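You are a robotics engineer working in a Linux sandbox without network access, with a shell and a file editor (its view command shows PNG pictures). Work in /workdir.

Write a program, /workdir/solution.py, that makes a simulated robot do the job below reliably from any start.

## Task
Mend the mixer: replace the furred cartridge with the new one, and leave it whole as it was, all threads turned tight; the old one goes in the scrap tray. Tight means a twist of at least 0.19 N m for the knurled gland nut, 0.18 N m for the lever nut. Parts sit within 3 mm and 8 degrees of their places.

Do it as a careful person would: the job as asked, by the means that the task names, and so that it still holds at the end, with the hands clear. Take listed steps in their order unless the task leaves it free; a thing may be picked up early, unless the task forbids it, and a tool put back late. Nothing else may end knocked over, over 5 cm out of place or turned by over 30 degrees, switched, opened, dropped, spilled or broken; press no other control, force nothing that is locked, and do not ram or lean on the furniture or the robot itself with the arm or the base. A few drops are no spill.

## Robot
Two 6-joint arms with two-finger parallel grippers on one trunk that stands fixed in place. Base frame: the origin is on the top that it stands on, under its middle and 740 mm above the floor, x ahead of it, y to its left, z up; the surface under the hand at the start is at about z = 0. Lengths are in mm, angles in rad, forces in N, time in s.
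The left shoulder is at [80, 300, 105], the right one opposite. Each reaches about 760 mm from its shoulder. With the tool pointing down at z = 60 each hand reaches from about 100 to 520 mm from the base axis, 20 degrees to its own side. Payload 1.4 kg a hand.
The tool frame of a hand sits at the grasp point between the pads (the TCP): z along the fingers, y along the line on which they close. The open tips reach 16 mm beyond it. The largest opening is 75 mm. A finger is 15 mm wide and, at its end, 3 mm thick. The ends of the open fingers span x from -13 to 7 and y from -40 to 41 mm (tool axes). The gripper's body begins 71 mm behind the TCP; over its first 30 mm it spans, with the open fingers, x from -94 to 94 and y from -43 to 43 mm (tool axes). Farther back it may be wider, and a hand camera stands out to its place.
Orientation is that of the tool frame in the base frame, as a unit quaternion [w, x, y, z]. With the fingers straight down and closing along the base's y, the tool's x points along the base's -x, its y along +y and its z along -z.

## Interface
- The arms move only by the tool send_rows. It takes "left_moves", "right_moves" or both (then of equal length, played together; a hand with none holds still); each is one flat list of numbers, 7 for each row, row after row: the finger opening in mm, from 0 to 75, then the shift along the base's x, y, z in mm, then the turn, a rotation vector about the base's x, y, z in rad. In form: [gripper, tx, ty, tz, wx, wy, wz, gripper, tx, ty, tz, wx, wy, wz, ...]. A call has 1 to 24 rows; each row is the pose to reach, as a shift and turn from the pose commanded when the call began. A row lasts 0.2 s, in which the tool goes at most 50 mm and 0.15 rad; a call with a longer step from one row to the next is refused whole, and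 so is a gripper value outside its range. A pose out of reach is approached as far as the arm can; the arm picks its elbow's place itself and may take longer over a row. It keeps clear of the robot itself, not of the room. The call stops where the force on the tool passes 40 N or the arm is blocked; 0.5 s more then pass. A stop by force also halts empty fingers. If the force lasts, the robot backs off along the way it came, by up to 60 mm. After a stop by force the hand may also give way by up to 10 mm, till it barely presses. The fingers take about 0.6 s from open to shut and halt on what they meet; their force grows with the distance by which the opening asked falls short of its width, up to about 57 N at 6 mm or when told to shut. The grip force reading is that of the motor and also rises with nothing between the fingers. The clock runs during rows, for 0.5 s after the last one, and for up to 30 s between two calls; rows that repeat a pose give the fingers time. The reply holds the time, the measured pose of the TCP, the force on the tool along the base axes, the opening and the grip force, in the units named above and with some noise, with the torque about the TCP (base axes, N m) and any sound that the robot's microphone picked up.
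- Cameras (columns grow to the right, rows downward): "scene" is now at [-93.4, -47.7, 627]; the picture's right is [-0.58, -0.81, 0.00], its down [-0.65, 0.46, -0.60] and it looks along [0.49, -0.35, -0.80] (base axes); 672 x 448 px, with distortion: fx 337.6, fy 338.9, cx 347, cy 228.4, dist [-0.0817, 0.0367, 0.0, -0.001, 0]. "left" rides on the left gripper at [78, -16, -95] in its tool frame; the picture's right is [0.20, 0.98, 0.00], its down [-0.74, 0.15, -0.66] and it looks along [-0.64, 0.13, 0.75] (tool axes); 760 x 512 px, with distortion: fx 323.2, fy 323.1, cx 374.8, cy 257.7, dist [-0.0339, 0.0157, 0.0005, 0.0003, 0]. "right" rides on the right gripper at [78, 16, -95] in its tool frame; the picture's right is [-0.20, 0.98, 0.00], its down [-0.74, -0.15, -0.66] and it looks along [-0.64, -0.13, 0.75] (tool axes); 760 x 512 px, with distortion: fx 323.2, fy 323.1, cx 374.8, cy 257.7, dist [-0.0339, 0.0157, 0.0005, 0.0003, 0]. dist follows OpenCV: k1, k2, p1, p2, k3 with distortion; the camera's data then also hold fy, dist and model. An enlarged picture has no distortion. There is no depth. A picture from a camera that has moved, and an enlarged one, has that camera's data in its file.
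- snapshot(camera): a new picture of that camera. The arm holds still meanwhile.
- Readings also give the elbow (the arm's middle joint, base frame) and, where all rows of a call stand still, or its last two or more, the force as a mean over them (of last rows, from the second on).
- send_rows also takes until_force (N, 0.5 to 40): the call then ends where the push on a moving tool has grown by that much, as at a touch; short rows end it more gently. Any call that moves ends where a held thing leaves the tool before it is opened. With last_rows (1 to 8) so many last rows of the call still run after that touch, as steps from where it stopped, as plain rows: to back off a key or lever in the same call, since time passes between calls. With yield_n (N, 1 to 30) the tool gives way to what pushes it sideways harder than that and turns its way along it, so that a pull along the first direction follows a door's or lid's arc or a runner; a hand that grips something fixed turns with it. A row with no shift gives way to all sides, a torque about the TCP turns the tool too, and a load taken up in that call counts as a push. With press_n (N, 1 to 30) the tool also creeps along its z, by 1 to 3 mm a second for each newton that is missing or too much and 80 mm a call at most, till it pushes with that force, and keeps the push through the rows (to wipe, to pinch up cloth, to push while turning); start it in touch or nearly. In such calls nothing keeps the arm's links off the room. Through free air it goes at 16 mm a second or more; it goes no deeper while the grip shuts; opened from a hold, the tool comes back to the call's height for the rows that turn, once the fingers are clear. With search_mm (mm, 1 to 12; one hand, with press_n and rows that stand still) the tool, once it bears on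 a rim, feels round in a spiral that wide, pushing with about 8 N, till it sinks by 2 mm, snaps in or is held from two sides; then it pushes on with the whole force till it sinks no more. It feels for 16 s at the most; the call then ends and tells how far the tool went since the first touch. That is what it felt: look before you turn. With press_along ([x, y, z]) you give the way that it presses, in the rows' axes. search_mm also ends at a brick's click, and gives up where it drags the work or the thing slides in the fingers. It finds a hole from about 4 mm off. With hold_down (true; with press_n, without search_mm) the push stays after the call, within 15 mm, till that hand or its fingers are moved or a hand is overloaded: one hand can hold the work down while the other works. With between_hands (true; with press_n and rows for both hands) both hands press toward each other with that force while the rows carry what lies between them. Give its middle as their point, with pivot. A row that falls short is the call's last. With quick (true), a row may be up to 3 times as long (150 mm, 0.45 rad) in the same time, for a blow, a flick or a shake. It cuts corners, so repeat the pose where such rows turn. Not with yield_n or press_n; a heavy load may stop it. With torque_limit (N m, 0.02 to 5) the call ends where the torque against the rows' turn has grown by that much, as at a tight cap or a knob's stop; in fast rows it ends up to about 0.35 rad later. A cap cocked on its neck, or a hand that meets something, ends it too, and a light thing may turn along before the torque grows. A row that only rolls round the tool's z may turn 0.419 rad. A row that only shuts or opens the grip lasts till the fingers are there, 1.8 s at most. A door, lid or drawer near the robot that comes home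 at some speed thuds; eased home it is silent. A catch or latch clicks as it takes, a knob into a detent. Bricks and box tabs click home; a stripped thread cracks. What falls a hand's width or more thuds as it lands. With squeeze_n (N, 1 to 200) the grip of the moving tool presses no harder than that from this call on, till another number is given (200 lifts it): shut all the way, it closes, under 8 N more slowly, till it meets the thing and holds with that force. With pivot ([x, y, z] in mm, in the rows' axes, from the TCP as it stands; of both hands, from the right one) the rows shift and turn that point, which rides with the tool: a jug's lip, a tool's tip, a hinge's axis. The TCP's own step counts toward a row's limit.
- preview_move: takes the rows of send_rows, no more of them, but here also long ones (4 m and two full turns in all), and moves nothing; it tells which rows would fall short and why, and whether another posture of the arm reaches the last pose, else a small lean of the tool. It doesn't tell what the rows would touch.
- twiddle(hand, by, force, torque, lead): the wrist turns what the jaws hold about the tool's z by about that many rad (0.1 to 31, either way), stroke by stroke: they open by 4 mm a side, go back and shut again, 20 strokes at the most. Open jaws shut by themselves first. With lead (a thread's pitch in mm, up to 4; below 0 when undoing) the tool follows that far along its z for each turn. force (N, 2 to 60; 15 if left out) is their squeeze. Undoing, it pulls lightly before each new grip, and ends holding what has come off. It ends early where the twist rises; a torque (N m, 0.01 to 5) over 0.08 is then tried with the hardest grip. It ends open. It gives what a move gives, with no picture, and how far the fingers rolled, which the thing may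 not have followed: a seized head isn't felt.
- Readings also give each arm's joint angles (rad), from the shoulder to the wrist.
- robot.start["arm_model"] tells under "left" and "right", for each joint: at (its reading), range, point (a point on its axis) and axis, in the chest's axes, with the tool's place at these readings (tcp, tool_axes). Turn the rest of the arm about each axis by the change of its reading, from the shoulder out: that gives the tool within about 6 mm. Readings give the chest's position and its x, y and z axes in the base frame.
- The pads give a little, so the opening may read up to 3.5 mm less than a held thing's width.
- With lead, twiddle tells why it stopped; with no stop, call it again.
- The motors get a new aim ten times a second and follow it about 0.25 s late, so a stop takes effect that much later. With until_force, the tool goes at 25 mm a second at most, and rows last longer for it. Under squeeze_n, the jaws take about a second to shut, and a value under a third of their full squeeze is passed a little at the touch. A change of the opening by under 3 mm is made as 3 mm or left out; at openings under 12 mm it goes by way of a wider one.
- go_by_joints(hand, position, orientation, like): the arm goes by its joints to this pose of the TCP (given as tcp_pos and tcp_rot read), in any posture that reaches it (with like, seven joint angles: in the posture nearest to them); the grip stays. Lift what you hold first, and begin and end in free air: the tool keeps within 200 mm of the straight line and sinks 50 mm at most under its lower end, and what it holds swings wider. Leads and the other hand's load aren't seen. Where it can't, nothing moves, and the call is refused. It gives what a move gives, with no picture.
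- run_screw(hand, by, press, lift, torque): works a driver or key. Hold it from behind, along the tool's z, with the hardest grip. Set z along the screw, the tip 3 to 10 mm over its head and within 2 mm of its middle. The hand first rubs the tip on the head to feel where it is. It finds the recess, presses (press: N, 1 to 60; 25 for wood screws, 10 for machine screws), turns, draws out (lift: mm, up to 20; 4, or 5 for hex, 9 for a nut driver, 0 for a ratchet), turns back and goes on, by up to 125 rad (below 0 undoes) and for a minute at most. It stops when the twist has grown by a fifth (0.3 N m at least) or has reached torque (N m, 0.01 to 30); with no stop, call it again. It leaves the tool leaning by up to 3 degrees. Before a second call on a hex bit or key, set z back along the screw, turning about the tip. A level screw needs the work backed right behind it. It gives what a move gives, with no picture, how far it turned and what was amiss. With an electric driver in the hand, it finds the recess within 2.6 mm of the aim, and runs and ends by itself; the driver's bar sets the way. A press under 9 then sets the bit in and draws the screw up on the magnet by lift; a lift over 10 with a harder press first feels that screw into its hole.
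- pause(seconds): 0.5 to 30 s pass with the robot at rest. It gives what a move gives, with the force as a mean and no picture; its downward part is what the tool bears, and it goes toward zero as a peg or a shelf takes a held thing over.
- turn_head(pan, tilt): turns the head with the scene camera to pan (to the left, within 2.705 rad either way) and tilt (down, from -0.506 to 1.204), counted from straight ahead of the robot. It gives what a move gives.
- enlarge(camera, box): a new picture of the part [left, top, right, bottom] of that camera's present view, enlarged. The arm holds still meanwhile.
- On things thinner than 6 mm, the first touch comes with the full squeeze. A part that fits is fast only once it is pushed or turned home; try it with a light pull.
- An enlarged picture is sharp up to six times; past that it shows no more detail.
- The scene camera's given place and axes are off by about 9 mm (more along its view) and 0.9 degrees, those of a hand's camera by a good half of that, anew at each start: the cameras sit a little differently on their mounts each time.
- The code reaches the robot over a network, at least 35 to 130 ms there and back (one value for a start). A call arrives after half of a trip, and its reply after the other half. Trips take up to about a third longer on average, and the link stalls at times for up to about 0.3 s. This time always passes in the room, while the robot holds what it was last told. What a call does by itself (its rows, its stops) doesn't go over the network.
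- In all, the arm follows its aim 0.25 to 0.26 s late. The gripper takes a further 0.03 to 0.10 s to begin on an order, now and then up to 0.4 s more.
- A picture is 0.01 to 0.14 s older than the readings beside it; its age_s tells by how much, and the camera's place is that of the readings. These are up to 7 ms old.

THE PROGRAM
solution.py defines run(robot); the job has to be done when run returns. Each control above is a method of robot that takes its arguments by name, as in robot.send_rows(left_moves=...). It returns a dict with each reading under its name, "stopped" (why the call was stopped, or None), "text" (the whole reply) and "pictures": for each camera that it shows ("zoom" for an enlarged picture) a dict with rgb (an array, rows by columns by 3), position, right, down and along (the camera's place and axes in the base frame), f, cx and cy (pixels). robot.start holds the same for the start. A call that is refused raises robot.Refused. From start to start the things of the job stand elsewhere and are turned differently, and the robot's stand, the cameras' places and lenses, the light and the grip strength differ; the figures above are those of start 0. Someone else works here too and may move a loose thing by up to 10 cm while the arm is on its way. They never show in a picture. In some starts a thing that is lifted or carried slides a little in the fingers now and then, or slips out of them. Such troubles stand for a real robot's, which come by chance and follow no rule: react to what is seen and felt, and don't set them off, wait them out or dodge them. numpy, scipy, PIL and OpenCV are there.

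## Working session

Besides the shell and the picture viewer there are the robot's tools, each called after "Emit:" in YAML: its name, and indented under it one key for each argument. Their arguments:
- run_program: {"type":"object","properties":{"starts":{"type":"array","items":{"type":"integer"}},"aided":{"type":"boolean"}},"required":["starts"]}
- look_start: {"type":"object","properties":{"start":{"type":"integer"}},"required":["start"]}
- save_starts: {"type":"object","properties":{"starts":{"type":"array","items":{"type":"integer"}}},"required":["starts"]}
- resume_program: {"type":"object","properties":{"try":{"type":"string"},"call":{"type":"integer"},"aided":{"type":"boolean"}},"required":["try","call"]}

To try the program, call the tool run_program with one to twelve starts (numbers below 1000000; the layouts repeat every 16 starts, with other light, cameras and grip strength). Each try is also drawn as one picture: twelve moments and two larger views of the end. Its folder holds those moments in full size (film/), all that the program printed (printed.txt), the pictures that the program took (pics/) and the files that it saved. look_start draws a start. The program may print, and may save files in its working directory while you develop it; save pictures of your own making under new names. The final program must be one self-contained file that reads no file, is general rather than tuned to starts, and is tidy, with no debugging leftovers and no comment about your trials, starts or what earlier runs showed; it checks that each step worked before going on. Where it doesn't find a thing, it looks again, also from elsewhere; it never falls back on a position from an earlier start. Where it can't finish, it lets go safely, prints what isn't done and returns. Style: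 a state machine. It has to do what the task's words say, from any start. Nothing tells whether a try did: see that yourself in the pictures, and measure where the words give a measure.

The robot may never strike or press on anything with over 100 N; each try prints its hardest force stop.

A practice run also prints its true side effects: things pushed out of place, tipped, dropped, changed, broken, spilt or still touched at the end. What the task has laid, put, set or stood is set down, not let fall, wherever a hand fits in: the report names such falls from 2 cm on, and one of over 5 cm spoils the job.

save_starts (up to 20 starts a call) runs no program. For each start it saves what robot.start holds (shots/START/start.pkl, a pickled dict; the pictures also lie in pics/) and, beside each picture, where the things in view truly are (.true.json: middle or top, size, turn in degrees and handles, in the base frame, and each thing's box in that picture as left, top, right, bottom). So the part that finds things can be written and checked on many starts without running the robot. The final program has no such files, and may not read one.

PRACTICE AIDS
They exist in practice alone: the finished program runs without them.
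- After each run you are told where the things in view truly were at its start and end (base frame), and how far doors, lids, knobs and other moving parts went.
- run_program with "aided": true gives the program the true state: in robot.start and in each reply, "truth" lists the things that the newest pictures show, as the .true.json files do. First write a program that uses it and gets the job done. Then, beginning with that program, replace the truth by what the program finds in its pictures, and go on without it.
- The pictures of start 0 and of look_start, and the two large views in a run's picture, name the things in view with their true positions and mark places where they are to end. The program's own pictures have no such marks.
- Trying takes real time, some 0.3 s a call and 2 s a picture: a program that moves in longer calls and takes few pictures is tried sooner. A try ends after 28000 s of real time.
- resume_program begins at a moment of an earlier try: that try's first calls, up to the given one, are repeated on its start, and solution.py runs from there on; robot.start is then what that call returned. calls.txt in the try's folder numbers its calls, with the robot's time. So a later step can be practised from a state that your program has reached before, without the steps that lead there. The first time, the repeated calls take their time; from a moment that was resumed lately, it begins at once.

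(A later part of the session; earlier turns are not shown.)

Emit:
run_program:
  starts: [1,3,4,10]
  aided: true

```text
start 1: the program ran to its end; ended at 174 s after 93 calls; force stops 0; side effects: none; picture: runs/024_start1/film.png
truly, at the start (base frame, mm): new cartridge middle [270.0, -25.0, 45.0], turned 147.0 degrees; chrome sleeve middle [350.0, 120.0, 69.0], turned -90.0 degrees; mixer lever middle [322.0, 120.0, 108.0], turned -90.0 degrees; lever nut middle [350.0, 120.0, 124.0], turned -90.0 degrees; scrap tray top [330.0, -190.0, 4.0], turned -90.0 degrees; scrap tray middle [330.0, -190.0, 13.0], turned -90.0 degrees; leaflet middle [647.0, 132.0, 133.0], turned -84.0 degrees; body wash bottle middle [135.0, -460.0, 52.0], turned -81.0 degrees
truly, at the end (base frame, mm): new cartridge middle [270.0, -25.0, 45.0], turned 147.0 degrees; chrome sleeve middle [350.0, 120.0, 69.0], turned -90.0 degrees; mixer lever middle [322.0, 120.0, 108.0], turned -89.0 degrees; lever nut middle [350.0, 120.0, 128.0], turned 162.0 degrees; scrap tray top [330.0, -190.0, 4.0], turned -90.0 degrees; scrap tray middle [330.0, -190.0, 13.0], turned -90.0 degrees; leaflet middle [647.0, 132.0, 133.0], turned -84.0 degrees
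   [91] stopped in row 4 (left hand): the held thing left the tool; the commanded pose is now the measured one
[91] 174s EXC Trouble('stopped in row 4 (left hand): the held thing left the tool; the commanded pose is now the measured one') ['undo', 'draw', 'slide', 'follow', 'send'] 910
end [93] 0s cpu 3

start 3: the program ran to its end; ended at 851 s after 559 calls; force stops 0; side effects: none; picture: runs/024_start3/film.png
truly, at the start (base frame, mm): new cartridge middle [460.0, -189.0, 45.0], turned -152.0 degrees; chrome sleeve middle [300.0, -130.0, 69.0], turned -90.0 degrees; mixer lever middle [272.0, -130.0, 108.0], turned -90.0 degrees; lever nut middle [300.0, -130.0, 124.0], turned -90.0 degrees; scrap tray top [376.0, -364.0, 4.0], turned 61.0 degrees; scrap tray middle [376.0, -364.0, 13.0], turned 61.0 degrees; leaflet middle [616.0, -116.0, 133.0], turned -91.0 degrees
truly, at the end (base frame, mm): mixer lever middle [159.0, 28.0, 8.0], turned -16.0 degrees; lever nut middle [175.0, -91.0, 8.0], turned 134.0 degrees
[557] 0s EXC Trouble('the lever is not where it was') ['fetch', 'approach'] 1563
end [559] 0s cpu 17

start 4: the program ran to its end; ended at 700 s after 471 calls; force stops 0; side effects: mx nut is still touched; picture: runs/024_start4/film.png
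truly, at the start (base frame, mm): new cartridge middle [358.0, -217.0, 45.0], turned 134.0 degrees; chrome sleeve middle [250.0, -180.0, 69.0], turned -90.0 degrees; mixer lever middle [222.0, -180.0, 108.0], turned -90.0 degrees; lever nut middle [250.0, -180.0, 124.0], turned -90.0 degrees; leaflet middle [546.0, -182.0, 133.0], turned -93.0 degrees; scrap tray middle [230.0, -490.0, 13.0], turned -90.0 degrees
truly, at the end (base frame, mm): new cartridge middle [250.0, -180.0, 79.0], turned 88.0 degrees; scald stop ring middle [119.0, -70.0, 5.0], turned -57.0 degrees; chrome sleeve middle [301.0, -353.0, 29.0], turned -135.0 degrees; mixer lever middle [152.0, 35.0, 8.0], turned -15.0 degrees; knurled gland nut middle [254.0, -179.0, 95.0], turned 174.0 degrees; lever nut middle [250.0, -21.0, 8.0], turned 141.0 degrees; furred cartridge middle [236.0, -495.0, 49.0], turned -173.0 degrees; scrap tray top [230.0, -490.0, 4.0], turned -90.0 degrees; leaflet middle [546.0, -182.0, 133.0], turned -93.0 degrees; scrap tray middle [230.0, -490.0, 13.0], turned -90.0 degrees
[469] 700s EXC Trouble('the gland nut does not go on') ['fit', 'pass_gate'] 1634
end [471] 0s cpu 16

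start 10: the program ran to its end; ended at 905 s after 603 calls; force stops 0; side effects: none; picture: runs/024_start10/film.png
truly, at the start (base frame, mm): new cartridge middle [290.0, -265.0, 45.0], turned 26.0 degrees; chrome sleeve middle [250.0, -130.0, 69.0], turned -90.0 degrees; mixer lever middle [222.0, -130.0, 108.0], turned -90.0 degrees; lever nut middle [250.0, -130.0, 124.0], turned -90.0 degrees; scrap tray middle [230.0, -440.0, 13.0], turned -90.0 degrees; leaflet middle [532.0, -68.0, 133.0], turned -98.0 degrees
truly, at the end (base frame, mm): new cartridge middle [250.0, -130.0, 79.0], turned 90.0 degrees; chrome sleeve middle [251.0, -130.0, 69.0], turned -84.0 degrees; mixer lever middle [138.0, 34.0, 8.0], turned -14.0 degrees; lever nut middle [127.0, -79.0, 8.0], turned -133.0 degrees; furred cartridge middle [238.0, -442.0, 49.0], turned -169.0 degrees; scrap tray top [230.0, -440.0, 4.0], turned -90.0 degrees; leaflet middle [533.0, -68.0, 133.0], turned -98.0 degrees
[601] 0s EXC Trouble('the lever was not found') ['fetch', 'locate'] 1392
end [603] 0s cpu 20
```

```bash
cd /workdir; cat runs/024_start10/trace.txt | grep -v '^  File\|^    ' | cut -c1-210 | grep -v 'grip [0-9]* ->' | head -220
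```

```text
[2] 0s == make_way  ['lev']
[3] 4s == calibrate  ['lev']
  [6] board True [ 0.9   9.35  1.17  1.48 -0.76  0.72]
  [8] board True [ 0.42 -1.1  -0.42  0.12  0.13  0.  ]
  [10] board True [-0.13  0.09  0.32  0.   -0.21  0.34]
  [12] board True [ 0.27  0.56 -0.    0.25 -0.04 -0.02]
[12] 0s == survey  ['lev']
[19] 0s == undo  ['lev']
  [21] board True [ 0.53 -1.13 -0.01 -0.11  0.01 -0.25]
  [22] settle True 1 [ 1.11 -0.71  0.16  0.01 -0.13 -0.04]
  [24] board True [ 0.68 -1.04 -0.42 -0.2  -0.06 -0.03]
  [27] settle True 3 [ 0.04  0.11 -0.11  0.04 -0.01 -0.09]
  [34] settle True 2 [-0.19  0.46  0.23  0.13  0.09 -0.12]
  [41] settle True 1 [-0.97 -0.15  0.17  0.05  0.01  0.33]
  [49] settle True 2 [-0.02  0.24 -0.54  0.06  0.05 -0.2 ]
  [56] settle True 1 [-0.36  0.43 -0.17  0.09  0.11  0.01]
  [62] settle True 0 [-0.8  -0.62  0.07  0.06  0.3  -1.35]
  [69] settle True 1 [-0.19  0.12  0.08  0.22  0.   -0.04]
  [75] settle True 0 [-1.13 -0.34 -0.02 -0.02  0.23 -1.32]
  [80] hold lever nut moved [ 0.57  0.14 -0.4  -0.02 -0.08  0.  ] e0.70 w24.6 TRUE d[-0.5  -0.53  0.55] yaw 0.0 tilt 2
[80] 0s == park lever nut ['lev']
  [82] hold lever nut moved [ 0.2   0.01 -0.18  0.02 -0.12  0.  ] e0.67 w24.6 TRUE d[-3.63  5.88  1.77] yaw 0.0 tilt 1
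[87] 169s == take_off  ['lev']
  [89] board True [-1.2   1.64  0.09  0.2   0.15  0.38]
  [89] settle True 0 [-1.39  1.22  0.01 -0.08 -0.15  0.35]
  [91] board True [ 0.96 -0.52  0.04  0.02 -0.08 -0.16]
  [97] settle False 6 [-0.55 -0.42 -0.28 -0.1   0.08  0.24]
  [105] hold lever moved [ 0.75 -0.43 -0.69  0.56 -0.3   0.1 ] e0.56 w29.7 TRUE d[0.96 0.21 0.16] yaw 0.2 tilt 5
[105] 0s == park lever ['chr']
  [107] hold lever moved [ 0.03 -0.03 -0.01  0.51  0.05 -0.1 ] e0.61 w29.7 TRUE d[-4.42  9.74  3.74] yaw 0.2 tilt 0
[112] 204s == take_off  ['chr']
  [114] board True [-0.49  0.23  0.11 -0.01  0.02  0.07]
  [115] settle True 1 [-0.71  0.17 -0.07 -0.14  0.07  0.05]
  [117] board True [ 0.87 -0.76  0.08 -0.03 -0.04 -0.12]
  [120] settle True 3 [ 0.49  0.24  0.08  0.02 -0.03 -0.11]
  [124] hold chrome sleeve moved [-1.32  0.05  1.31 -0.48 -0.12  0.  ] e0.83 w56.4 TRUE d[-1.72  0.64  0.57] yaw -0.0 tilt 0
[124] 0s == park chrome sleeve ['red']
  [126] hold chrome sleeve moved [-0.02 -0.04  0.08 -0.01 -0.06 -0.  ] e0.68 w56.4 TRUE d[-2.74 -2.36 -0.06] yaw -0.0 tilt 1
[131] 231s == take_off  ['red']
  [133] board True [-0.33  0.17 -0.18  0.06  0.11 -0.08]
  [134] settle True 1 [-0.38  0.63  0.47 -0.01  0.04  0.54]
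  [136] board True [-0.24  0.07  0.03 -0.    0.03  0.09]
  [142] settle False 6 [-0.63 -0.2  -0.02 -0.    0.11 -0.09]
  [146] hold red ring moved [-0.44 -0.18 -0.3   0.04  0.03 -0.  ] e0.66 w32.2 TRUE d[-1.39  2.3  -1.02] yaw -0.0 tilt 0
[146] 0s == park red ring ['gla']
  [148] hold red ring moved [-0.08 -0.03  0.07 -0.03  0.13 -0.  ] e0.66 w32.2 TRUE d[-3.76  5.92  2.19] yaw -0.0 tilt 0
[153] 260s == undo  ['gla']
  [155] board True [-0.1   0.33  0.16  0.04 -0.02  0.13]
  [156] settle True 1 [-0.68 -1.5   0.1  -0.42  0.08  0.2 ]
  [158] board True [ 0.59 -0.53  0.25 -0.02 -0.06 -0.15]
  [164] settle False 6 [-0.62 -0.44 -0.58 -0.03  0.19  0.05]
  [170] settle True 1 [ 0.99 -0.13  0.43 -0.12 -0.29 -0.01]
  [177] settle True 1 [ 0.94  0.26  0.24  0.16 -0.11 -0.13]
  [184] settle True 1 [-0.51  0.39 -0.1   0.01  0.12  0.05]
  [191] settle True 1 [ 0.17  0.66 -0.23  0.08  0.11 -0.17]
  [198] settle True 1 [ 0.54  0.22 -0.09 -0.04 -0.05  0.3 ]
  [207] settle True 3 [-0.14  0.49  0.23  0.06 -0.1   0.03]
  [212] hold gland nut moved [-0.86 -0.06  0.02 -0.52 -0.24 -0.  ] e0.59 w49.0 TRUE d[-0.77  1.71  0.55] yaw -0.0 tilt 1
[212] 0s == park gland nut ['whi']
  [214] hold gland nut moved [-0.24 -0.    0.18 -0.1   0.14 -0.  ] e0.62 w49.0 TRUE d[-5.07 -5.23 -1.32] yaw 0.0 tilt 1
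[219] 401s == take_off  ['whi']
  [221] board True [-0.36 -0.02 -0.54 -0.01  0.12 -0.12]
  [221] settle True 0 [1.29 1.13 0.   0.36 0.22 0.56]
  [223] board True [ 0.95 -0.59  0.05 -0.05 -0.12 -0.15]
  [224] settle True 1 [ 0.34  0.31 -0.12  0.09 -0.02 -0.02]
  [228] hold white ring moved [-1.27  0.05  0.5  -0.21 -0.54 -0.  ] e0.92 w33.6 TRUE d[-1.19  0.67  0.43] yaw 0.0 tilt 0
[228] 0s == park white ring ['fur']
  [230] hold white ring moved [-0.18  0.05  0.21 -0.13  0.11 -0.  ] e0.97 w33.6 TRUE d[-4.14 -4.12 -0.92] yaw 0.0 tilt 1
[235] 425s == take_off  ['fur']
  [237] board True [-0.51  0.23 -0.06  0.04  0.12  0.06]
  [237] settle True 0 [ 1.    1.53  0.01  0.13 -0.16 -0.88]
  [239] board True [ 0.25  0.07 -0.11 -0.01 -0.07  0.16]
  [243] settle True 4 [ 0.21 -0.33 -0.04  0.   -0.03  0.12]
  [247] hold furred cartridge moved [-1.54  0.16  1.3  -0.08 -1.39  1.14] e0.61 w23.0 TRUE d[-2.03  0.88  1.28] yaw -0.0 tilt 1
[247] 0s == scrap furred cartridge []
  [249] hold furred cartridge moved [-0.33  0.09  0.41 -0.14 -0.37  0.33] e0.60 w23.0 TRUE d[-10.7   -5.14   0.2 ] yaw 0.3 tilt 2
[254] 453s == fetch  []
  [256] find new cartridge True [ 295.34 -266.82   -0.39] yaw 116.1 e0.67 c0.75 TRUE d[-4.68 -4.42 -0.9 ] yaw -0.6 tilt 0
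  [258] find new cartridge True [ 295.66 -267.8    -1.02] yaw 116.0 e0.68 c0.75 TRUE d[-4.35 -5.34 -1.53] yaw -0.6 tilt 0
  [259] settle True 1 [-0.8   0.24 -0.02  0.05  0.05 -0.02]
  [261] find new cartridge True [ 294.83 -266.21   -1.46] yaw 114.8 e0.63 c0.75 TRUE d[-5.05 -3.83 -1.96] yaw -1.8 tilt 0
  [263] settle True 2 [ 0.4  -0.33  0.12  0.15 -0.06 -0.04]
  [266] hold new cartridge moved [ 0.38  0.01 -0.04 -0.59  0.43  0.02] e0.57 w23.0 TRUE d[-4.35 -3.12 -1.15] yaw -1.8 tilt 1
[266] 0s == fit new cartridge []
  [269] board True [ 0.39 -0.05  0.05  0.04 -0.04 -0.17]
  [270] hold new cartridge moved [-0.07  0.06  0.09  0.08  0.26 -0.03] e0.57 w23.0 TRUE d[-2.33  1.   -0.27] yaw -1.5 tilt 1
  [276] settle False 6 [ 0.85  1.21  0.33  0.07 -0.1   0.13]
gate 22 0 23.7 [ 1.27  0.6   0.    0.74 -0.9  -0.19] [1.6 2.  5.3]
  [279] board True [ 0.39 -0.55 -0.25 -0.08 -0.05 -0.09]
  [280] hold new cartridge moved [-0.08  0.02  0.08  0.16 -0.28 -0.06] e0.56 w23.0 TRUE d[-1.98  1.02 -0.1 ] yaw -1.9 tilt 1
  [284] settle True 4 [-0.22 -0.19  0.05  0.07 -0.04  0.11]
gate 22 1 15.2 [-0.   -0.68  0.   -0.41 -0.04 -0.23] [-1.  -1.7  0.6]
  [289] settle True 3 [-0.37 -0.07  0.05 -0.15 -0.04  0.23]
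gate 13 0 8.2 [ 0.04 -0.34  0.   -0.12  0.06 -0.09] [-0.9 -0.3  1.4]
press 4 -0.2 [-0.02 -0.39 -0.   -0.24  0.1  -0.04] [-0.7  0.6  6.7]
  [295] board True [-0.73  0.21  0.25  0.05  0.15  0.06]
seat new cartridge [  -0.37    0.41    0.55    0.19   -0.28 -178.85] 0.20 spindle [   0.04    0.26   -0.21   -0.02   -0.   -178.87] 0.13
[296] 0s == fetch  ['new']
  [298] find white ring True [ 386.54 -229.46   -0.44] yaw 40.9 e0.98 c1.00 TRUE d[-3.2  -5.89 -0.44] yaw 0.0 tilt 0
  [300] find white ring True [ 385.2  -226.39   -1.01] yaw 40.9 e0.95 c1.00 TRUE d[-4.56 -2.8  -1.01] yaw -0.0 tilt 0
  [301] settle True 1 [ 1.69  0.45  0.19 -0.15 -0.26 -0.13]
  [303] find white ring True [ 385.16 -227.92   -1.77] yaw 40.9 e0.96 c1.00 TRUE d[-4.6  -4.32 -1.77] yaw -0.0 tilt 0
  [307] settle True 4 [-0.23 -0.38 -0.34 -0.05  0.07 -0.01]
  [310] hold white ring moved [ 0.07  0.07  0.62 -0.32  1.01  0.  ] e0.94 w34.0 TRUE d[-4.76 -4.03 -0.57] yaw -0.0 tilt 1
[310] 0s == fit white ring ['new']
  [313] board True [ 0.2   0.23 -0.04  0.02 -0.05  0.  ]
  [314] hold white ring moved [-0.04 -0.04 -0.04 -0.04  0.17 -0.  ] e0.86 w33.8 TRUE d[-1.48  0.9  -0.13] yaw 0.0 tilt 0
  [320] settle False 6 [-0.44  0.82  0.44  0.13 -0.04  0.16]
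gate 20 0 14.5 [-0.05 -0.62  0.   -0.06 -0.11 -0.14] [-0.3  0.4  2.3]
press 4 -0.0 [-0.44  0.33 -0.    0.32 -0.16  0.04] [0.  0.  4.6]
  [326] board True [-0.54  0.2  -0.14 -0.01  0.1   0.11]
seat white ring [ -0.5    0.49   0.48  -0.12  -0.13 -22.46] 0.94 spindle [ -0.14   0.33  -0.23  -0.01  -0.02 178.93] 0.24
[327] 0s == fetch  ['whi']
  [329] find gland nut True [ 397.42 -338.61   -1.47] yaw 62.1 e0.50 c1.00 TRUE d[-7.47 -7.14 -1.97] yaw 0.0 tilt 0
  [331] find gland nut True [ 397.64 -338.09   -2.01] yaw 62.1 e0.53 c1.00 TRUE d[-7.25 -6.43 -2.51] yaw 0.0 tilt 0
  [331] settle True 0 [ 0.68 -0.48  0.02  0.26 -0.5   0.16]
  [333] find gland nut True [ 397.86 -336.25   -1.97] yaw 62.1 e0.57 c1.00 TRUE d[-6.98 -4.51 -2.47] yaw 0.0 tilt 0
  [339] settle False 6 [ 0.44 -0.43 -0.14  0.    0.02  0.08]
  [342] hold gland nut moved [ 0.07 -0.12  0.4  -0.33 -0.26  0.  ] e0.53 w49.2 TRUE d[-6.69 -5.74 -1.13] yaw 0.0 tilt 1
[342] 0s == fit gland nut ['whi']
  [345] board True [ 0.38  0.16  0.46  0.06 -0.12  0.03]
  [346] hold gland nut moved [ 0.09 -0.11 -0.47  0.18 13.78  0.02] e0.52 w49.0 TRUE d[ 0.16  1.79 -1.58] yaw 0.0 tilt 12
  [351] settle True 5 [-0.12 -0.09  0.02  0.09  0.02 -0.01]
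gate 12 0 9.8 [ 2.    1.9   0.    0.25 -0.54  0.05] [ 0.3 -0.7  2.9]
[353] 580s == tighten  ['gla']
  [368] settle False 6 [ 0.67  0.21  1.58  0.08 -0.53 -0.08]
1.75:0.05:6.6 2.00:0.03:6.9 2.25:0.06:7.1 2.50:0.06:7.2 2.75:0.06:7.4 3.00:0.07:7.6 3.25:0.08:8.1 3.50:0.06:8.3 3.75:0.01:8.1 4.00:0.07:8.3 4.25:0.02:8.0 4.50:-0.04:7.6 4.75:0.07:7.3 5.00:0.06:6.8   [385] grip 
  [387] settle True 1 [ 0.42 -0.48  0.56 -0.17 -0.08 -0.16]
5.25:0.05:5.0 5.50:0.11:5.2 5.75:0.06:5.2 6.00:0.12:5.6 6.25:0.06:6.0 6.50:0.04:5.9 6.75:0.06:6.4 7.00:0.05:6.4 7.25:0.06:6.6 7.50:0.07:6.4 7.75:0.03:6.3 8.00:-0.01:6.2 8.25:-0.05:5.8 8.50:-0.04:5.7   [404] gri
  [408] settle True 3 [-0.59 -0.22 -0.41  0.01  0.12 -0.  ]
8.75:0.07:3.0 9.00:0.12:3.2 9.25:0.12:3.3 9.50:0.11:3.8 9.75:0.09:4.0 10.00:0.06:4.2 10.25:0.06:4.7 10.50:0.09:4.6 10.75:0.04:4.7 11.00:0.04:4.5 11.25:0.03:4.5 11.50:-0.07:4.3 11.75:-0.01:4.1 12.00:0.02:3.8   [
  [427] settle True 1 [ 0.87 -0.15  0.35 -0.02 -0.16 -0.08]
12.25:0.06:3.4 12.50:0.06:3.3 12.75:0.03:3.6 13.00:0.14:3.9 13.25:0.07:4.1 13.50:0.05:4.2 13.75:0.06:4.5 14.00:0.07:4.7 14.10:0.05:4.8 14.20:0.02:4.8 14.30:0.09:4.8 14.40:0.07:4.8 14.50:0.02:4.6 14.60:0.00:4.6 
  [453] settle True 1 [-0.57 -0.28  0.28 -0.12 -0.01  0.43]
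15.40:0.09:2.0 15.50:0.07:2.1 15.60:0.07:2.1 15.70:0.10:2.1 15.80:0.06:2.1 15.90:0.05:2.3 16.00:0.04:2.3 16.10:0.11:2.3 16.20:0.09:2.4 16.30:0.09:2.5 16.40:0.06:2.5 16.50:0.06:2.9 16.60:0.01:2.7 16.70:0.08:3.1 
  [492] settle True 1 [-0.33 -0.17  0.1   0.13  0.03  0.02]
  [494] board True [-0.89 -0.42 -1.28 -0.21  0.19  0.07]
seat gland nut [ -1.06   0.53   0.53  -0.52  -0.16 108.51] 0.64 spindle [ -0.34   0.48  -0.22  -0.04   0.05 179.06] 0.21
[495] 0s == fetch  ['gla']
  [497] find red ring True [231.39  35.31   1.98] yaw 23.2 e0.67 c1.00 TRUE d[-0.46  4.59  1.48] yaw 0.0 tilt 0
  [499] find red ring True [231.87  34.57   2.09] yaw 23.2 e0.70 c1.00 TRUE d[0.02 3.84 1.59] yaw 0.0 tilt 0
  [500] settle True 1 [-1.01 -0.6   0.33  0.17 -0.01 -0.11]
  [502] find red ring True [232.01  34.71   2.25] yaw 23.2 e0.72 c1.00 TRUE d[0.16 3.98 1.75] yaw -0.0 tilt 0
  [508] settle False 6 [-0.7  -0.51 -0.08 -0.1   0.06  0.05]
  [511] hold red ring moved [-0.04 -0.13  0.18 -0.02 -0.16  0.  ] e0.65 w32.4 TRUE d[-0.37  4.67  3.11] yaw 0.0 tilt 1
[511] 0s == fit red ring ['gla']
  [514] board True [ 0.72  0.56  0.36  0.07 -0.23  0.13]
  [515] hold red ring moved [-0.1  -0.07  0.04 -0.02  0.09 -0.  ] e0.69 w32.4 TRUE d[-0.76  1.46 -0.94] yaw 0.0 tilt 1
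  [521] settle False 6 [ 0.8  -0.56 -0.42 -0.15  0.07 -0.2 ]
gate 9 0 4.7 [-0.61  1.06  0.    0.52  0.11  0.13] [2.  1.6 1.6]
press 4 -0.6 [-0.22  0.48 -0.    0.04 -0.08 -0.28] [-0.4 -1.7  3.1]
  [527] board True [ 0.09 -0.1  -0.01  0.02  0.   -0.08]
seat red ring [-0.15  0.53 -0.9   0.03  0.02  0.37] 0.66 spindle [   0.08   -0.02   -0.21   -0.     -0.   -179.05] 0.27
[528] 0s == fetch  ['red']
  [530] find chrome sleeve True [ 386.41 -144.57    0.92] yaw -14.5 e0.80 c0.92 TRUE d[-1.64 -3.72  0.92] yaw -0.0 tilt 0
  [532] find chrome sleeve True [ 385.23 -143.81    0.59] yaw -14.5 e0.80 c0.92 TRUE d[-2.78 -2.99  0.59] yaw 0.0 tilt 0
  [532] settle True 0 [ 0.83  0.78  0.02  0.31 -0.29  0.21]
  [534] find chrome sleeve True [ 385.19 -143.47    0.59] yaw -14.5 e0.86 c1.00 TRUE d[-2.87 -2.58  0.59] yaw 0.0 tilt 0
  [540] settle False 6 [-0.18 -0.24 -1.13 -0.05  0.14 -0.13]
  [543] hold chrome sleeve moved [ 0.16  0.02  0.39 -0.73 -0.23  0.  ] e0.64 w56.4 TRUE d[-3.28 -1.06  1.04] yaw -0.0 tilt 1
[543] 0s == fit chrome sleeve ['red']
  [546] board True [-0.03  0.01 -0.06  0.06  0.07 -0.09]
  [547] hold chrome sleeve moved [ 0.56  0.09 -0.35  0.33 -0.04  0.  ] e0.82 w55.9 TRUE d[-2.47  0.07  0.7 ] yaw 0.0 tilt 1
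  [548] settle True 1 [-0.28  0.22  0.06 -0.24  0.15 -0.1 ]
gate 45 0 45.8 [ 0.94  0.62  0.    0.71 -0.8  -0.17] [1.1 2.8 5.5]
  [551] board True [ 0.63 -0.71 -0.04 -0.06 -0.05 -0.16]
  [552] hold chrome sleeve moved [-0.01  0.   -0.03  0.01  0.06 -0.  ] e0.83 w55.9 TRUE d[-2.21  0.11  0.28] yaw 0.0 tilt 1
  [558] settle False 6 [ 0.29 -0.63  0.04 -0.03  0.   -0.22]
gate 45 1 40.3 [-0.6   0.8   0.    0.27  0.13  0.04] [2.2 0.9 1. ]
  [563] settle True 3 [-0.17  0.03 -0.29 -0.04 -0.04 -0.01]
gate 18 0 18.3 [-0.04  0.08  0.    0.11  0.06 -0.05] [-0.3  1.6  8.6]
  [566] board True [-0.41  0.35 -0.39  0.02  0.09  0.03]
  [567] hold chrome sleeve moved [0.07 0.03 0.51 0.   3.07 0.  ] e0.81 w55.7 TRUE d[-2.05 -0.27  0.27] yaw -0.0 tilt 3
  [573] settle False 6 [-0.6  -0.04 -0.19 -0.02  0.19  0.08]
gate 18 1 12.0 [-0.66 -0.73  0.   -0.31  0.36 -0.31] [-0.3 -0.7  0.4]
press 4 0.4 [-1.34  0.2   0.    0.05  0.37 -0.06] [0.6 0.3 5.5]
  [579] board True [-0.42  0.23  0.51  0.04 -0.01  0.11]
seat chrome sleeve [-0.84  0.    1.22 -0.22 -0.45  0.29] 0.78 spindle [ -0.44   0.28  -0.23  -0.05   0.04 178.91] 0.35
[580] 0s == fetch  ['chr']
  [582] find lever False [152.35  72.86   4.5 ] yaw 76.8 e0.33 c1.00 TRUE d[-4.04  9.86  4.53] yaw 0.2 tilt 3
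  [584] find lever False [153.75  74.99  -0.13] yaw 75.9 e0.30 c1.00 TRUE d[ 0.54 12.46  0.5 ] yaw -0.7 tilt 3
  [585] find lever False [148.05  18.3    0.42] yaw -89.5 e0.16 c0.75 TRUE d[ 7.23 16.11  0.5 ] yaw -166.2 tilt 3
  [586] find lever False [198.52 -35.67  -0.  ] yaw -167.8 e0.19 c0.75 TRUE d[ 72.83 -71.38   0.5 ] yaw 115.5 tilt 3
  [587] find lever False [129.52 -17.6    0.02] yaw -91.9 e0.42 c1.00 TRUE d[ -6.59 -33.91   0.5 ] yaw -168.5 tilt 3
  [589] find lever False [153.83  71.35   4.54] yaw 76.8 e0.41 c1.00 TRUE d[-4.04  9.86  4.53] yaw 0.2 tilt 3
  [591] find lever False [135.99   7.49  -0.02] yaw -108.5 e0.20 c1.00 TRUE d[4.01 7.13 0.5 ] yaw 174.9 tilt 3
  [592] find lever False [ 53.35 231.43   0.09] yaw -68.2 e0.07 c0.67 TRUE d[-93.14 214.06   0.5 ] yaw -144.8 tilt 3
  [593] find lever False [116.95 222.81  -0.24] yaw 0.0 e0.28 c0.67 TRUE d[-66.03 187.61   0.5 ] yaw -76.6 tilt 3
  [594] find lever False [160.29  92.33   0.15] yaw 75.9 e0.12 c0.80 TRUE d[ 8.04 34.96  0.5 ] yaw -0.7 tilt 3
  [596] find lever False [154.43  70.2    4.44] yaw 76.8 e0.35 c1.00 TRUE d[-4.04  9.86  4.53] yaw 0.2 tilt 3
  [598] find lever False [ 81.77 232.69   0.07] yaw -113.2 e0.03 c0.58 TRUE d[-61.29 213.79   0.5 ] yaw 170.1 tilt 3
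  [599] find lever False [138.09  18.83   0.03] yaw -96.6 e0.14 c0.82 TRUE d[ 5.76 10.92  0.5 ] yaw -173.3 tilt 3
  [600] find lever False [153.7   72.23   0.24] yaw 75.9 e0.25 c1.00 TRUE d[3.04 9.96 0.5 ] yaw -0.7 tilt 3
  [601] find lever False [33.62 -0.84  0.  ] yaw -58.7 e0.08 c0.67 TRUE d[-134.85   -3.05    0.5 ] yaw -135.3 tilt 3
[601] 0s EXC Trouble('the lever was not found') ['fetch', 'locate'] 1392
Traceback (most recent call last):
<run_path>.Trouble: the lever was not found
```

View /workdir/runs/024_start10/film.png

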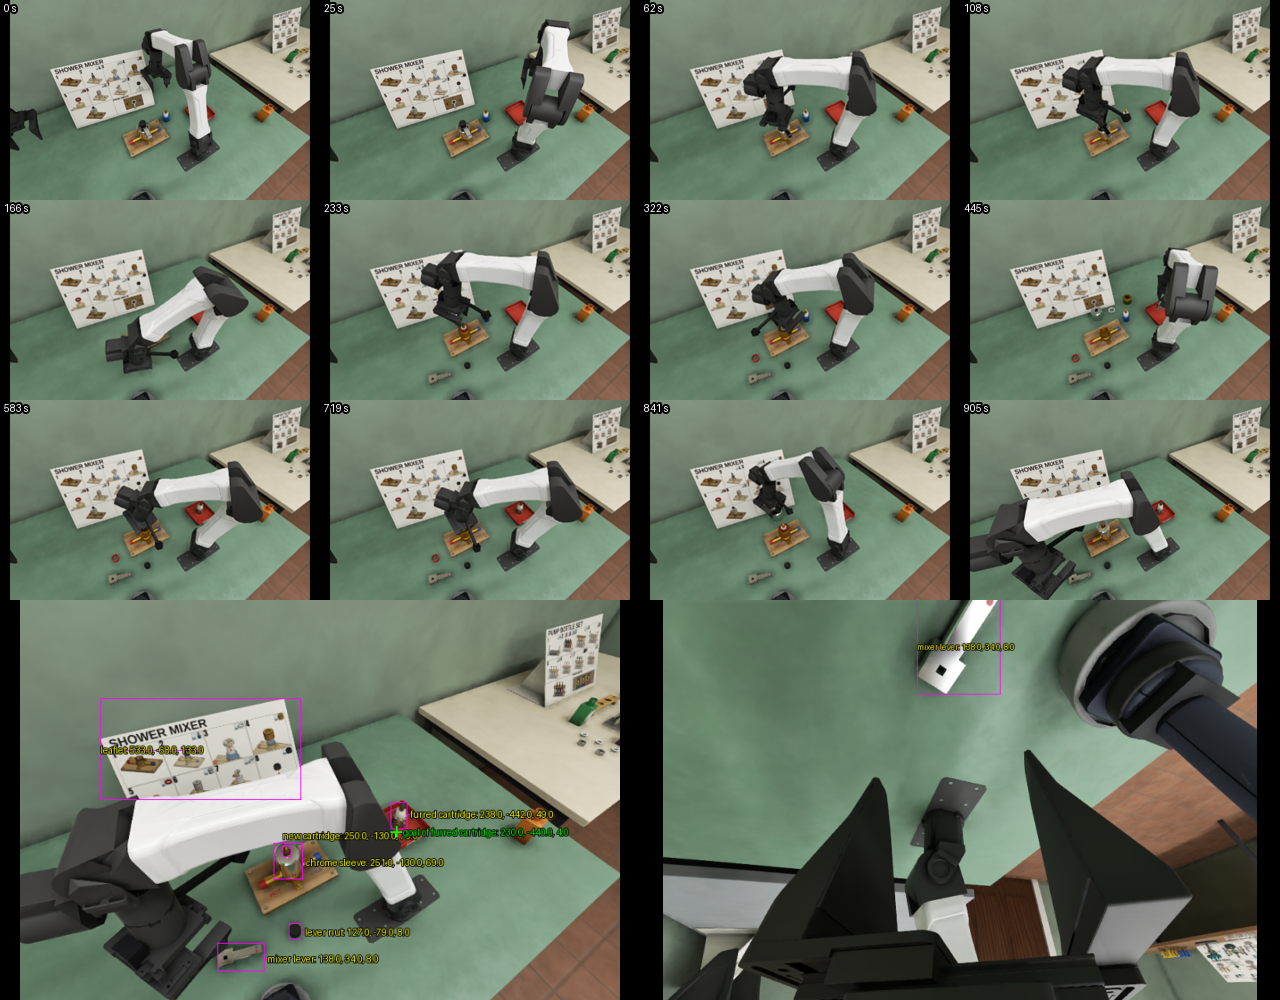

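```bash
cd /workdir && cat dev/mont.py; cd runs/024_start10 && python3 ../../dev/mont.py /tmp/m.png 3 640 o0582* o0589* o0105* o0296_seat0* o0346* o0495_seat1*
```

```text
import cv2,numpy as np,sys,glob
def mont(files,out,cols=3,w=500,label=True):
    ims=[]
    for f in files:
        im=cv2.imread(f) if isinstance(f,str) else f
        im=cv2.resize(im,(w,int(w*512/760)),interpolation=cv2.INTER_AREA)
        if label and isinstance(f,str): cv2.putText(im,f.split('/')[-1][:-4],(4,16),0,0.55,(0,255,255),1,cv2.LINE_AA)
        ims.append(im)
    while len(ims)%cols: ims.append(ims[0]*0)
    cv2.imwrite(out,np.vstack([np.hstack(ims[i:i+cols]) for i in range(0,len(ims),cols)]))
if __name__=='__main__':
    mont(sys.argv[4:],sys.argv[1],int(sys.argv[2]),int(sys.argv[3]))
```

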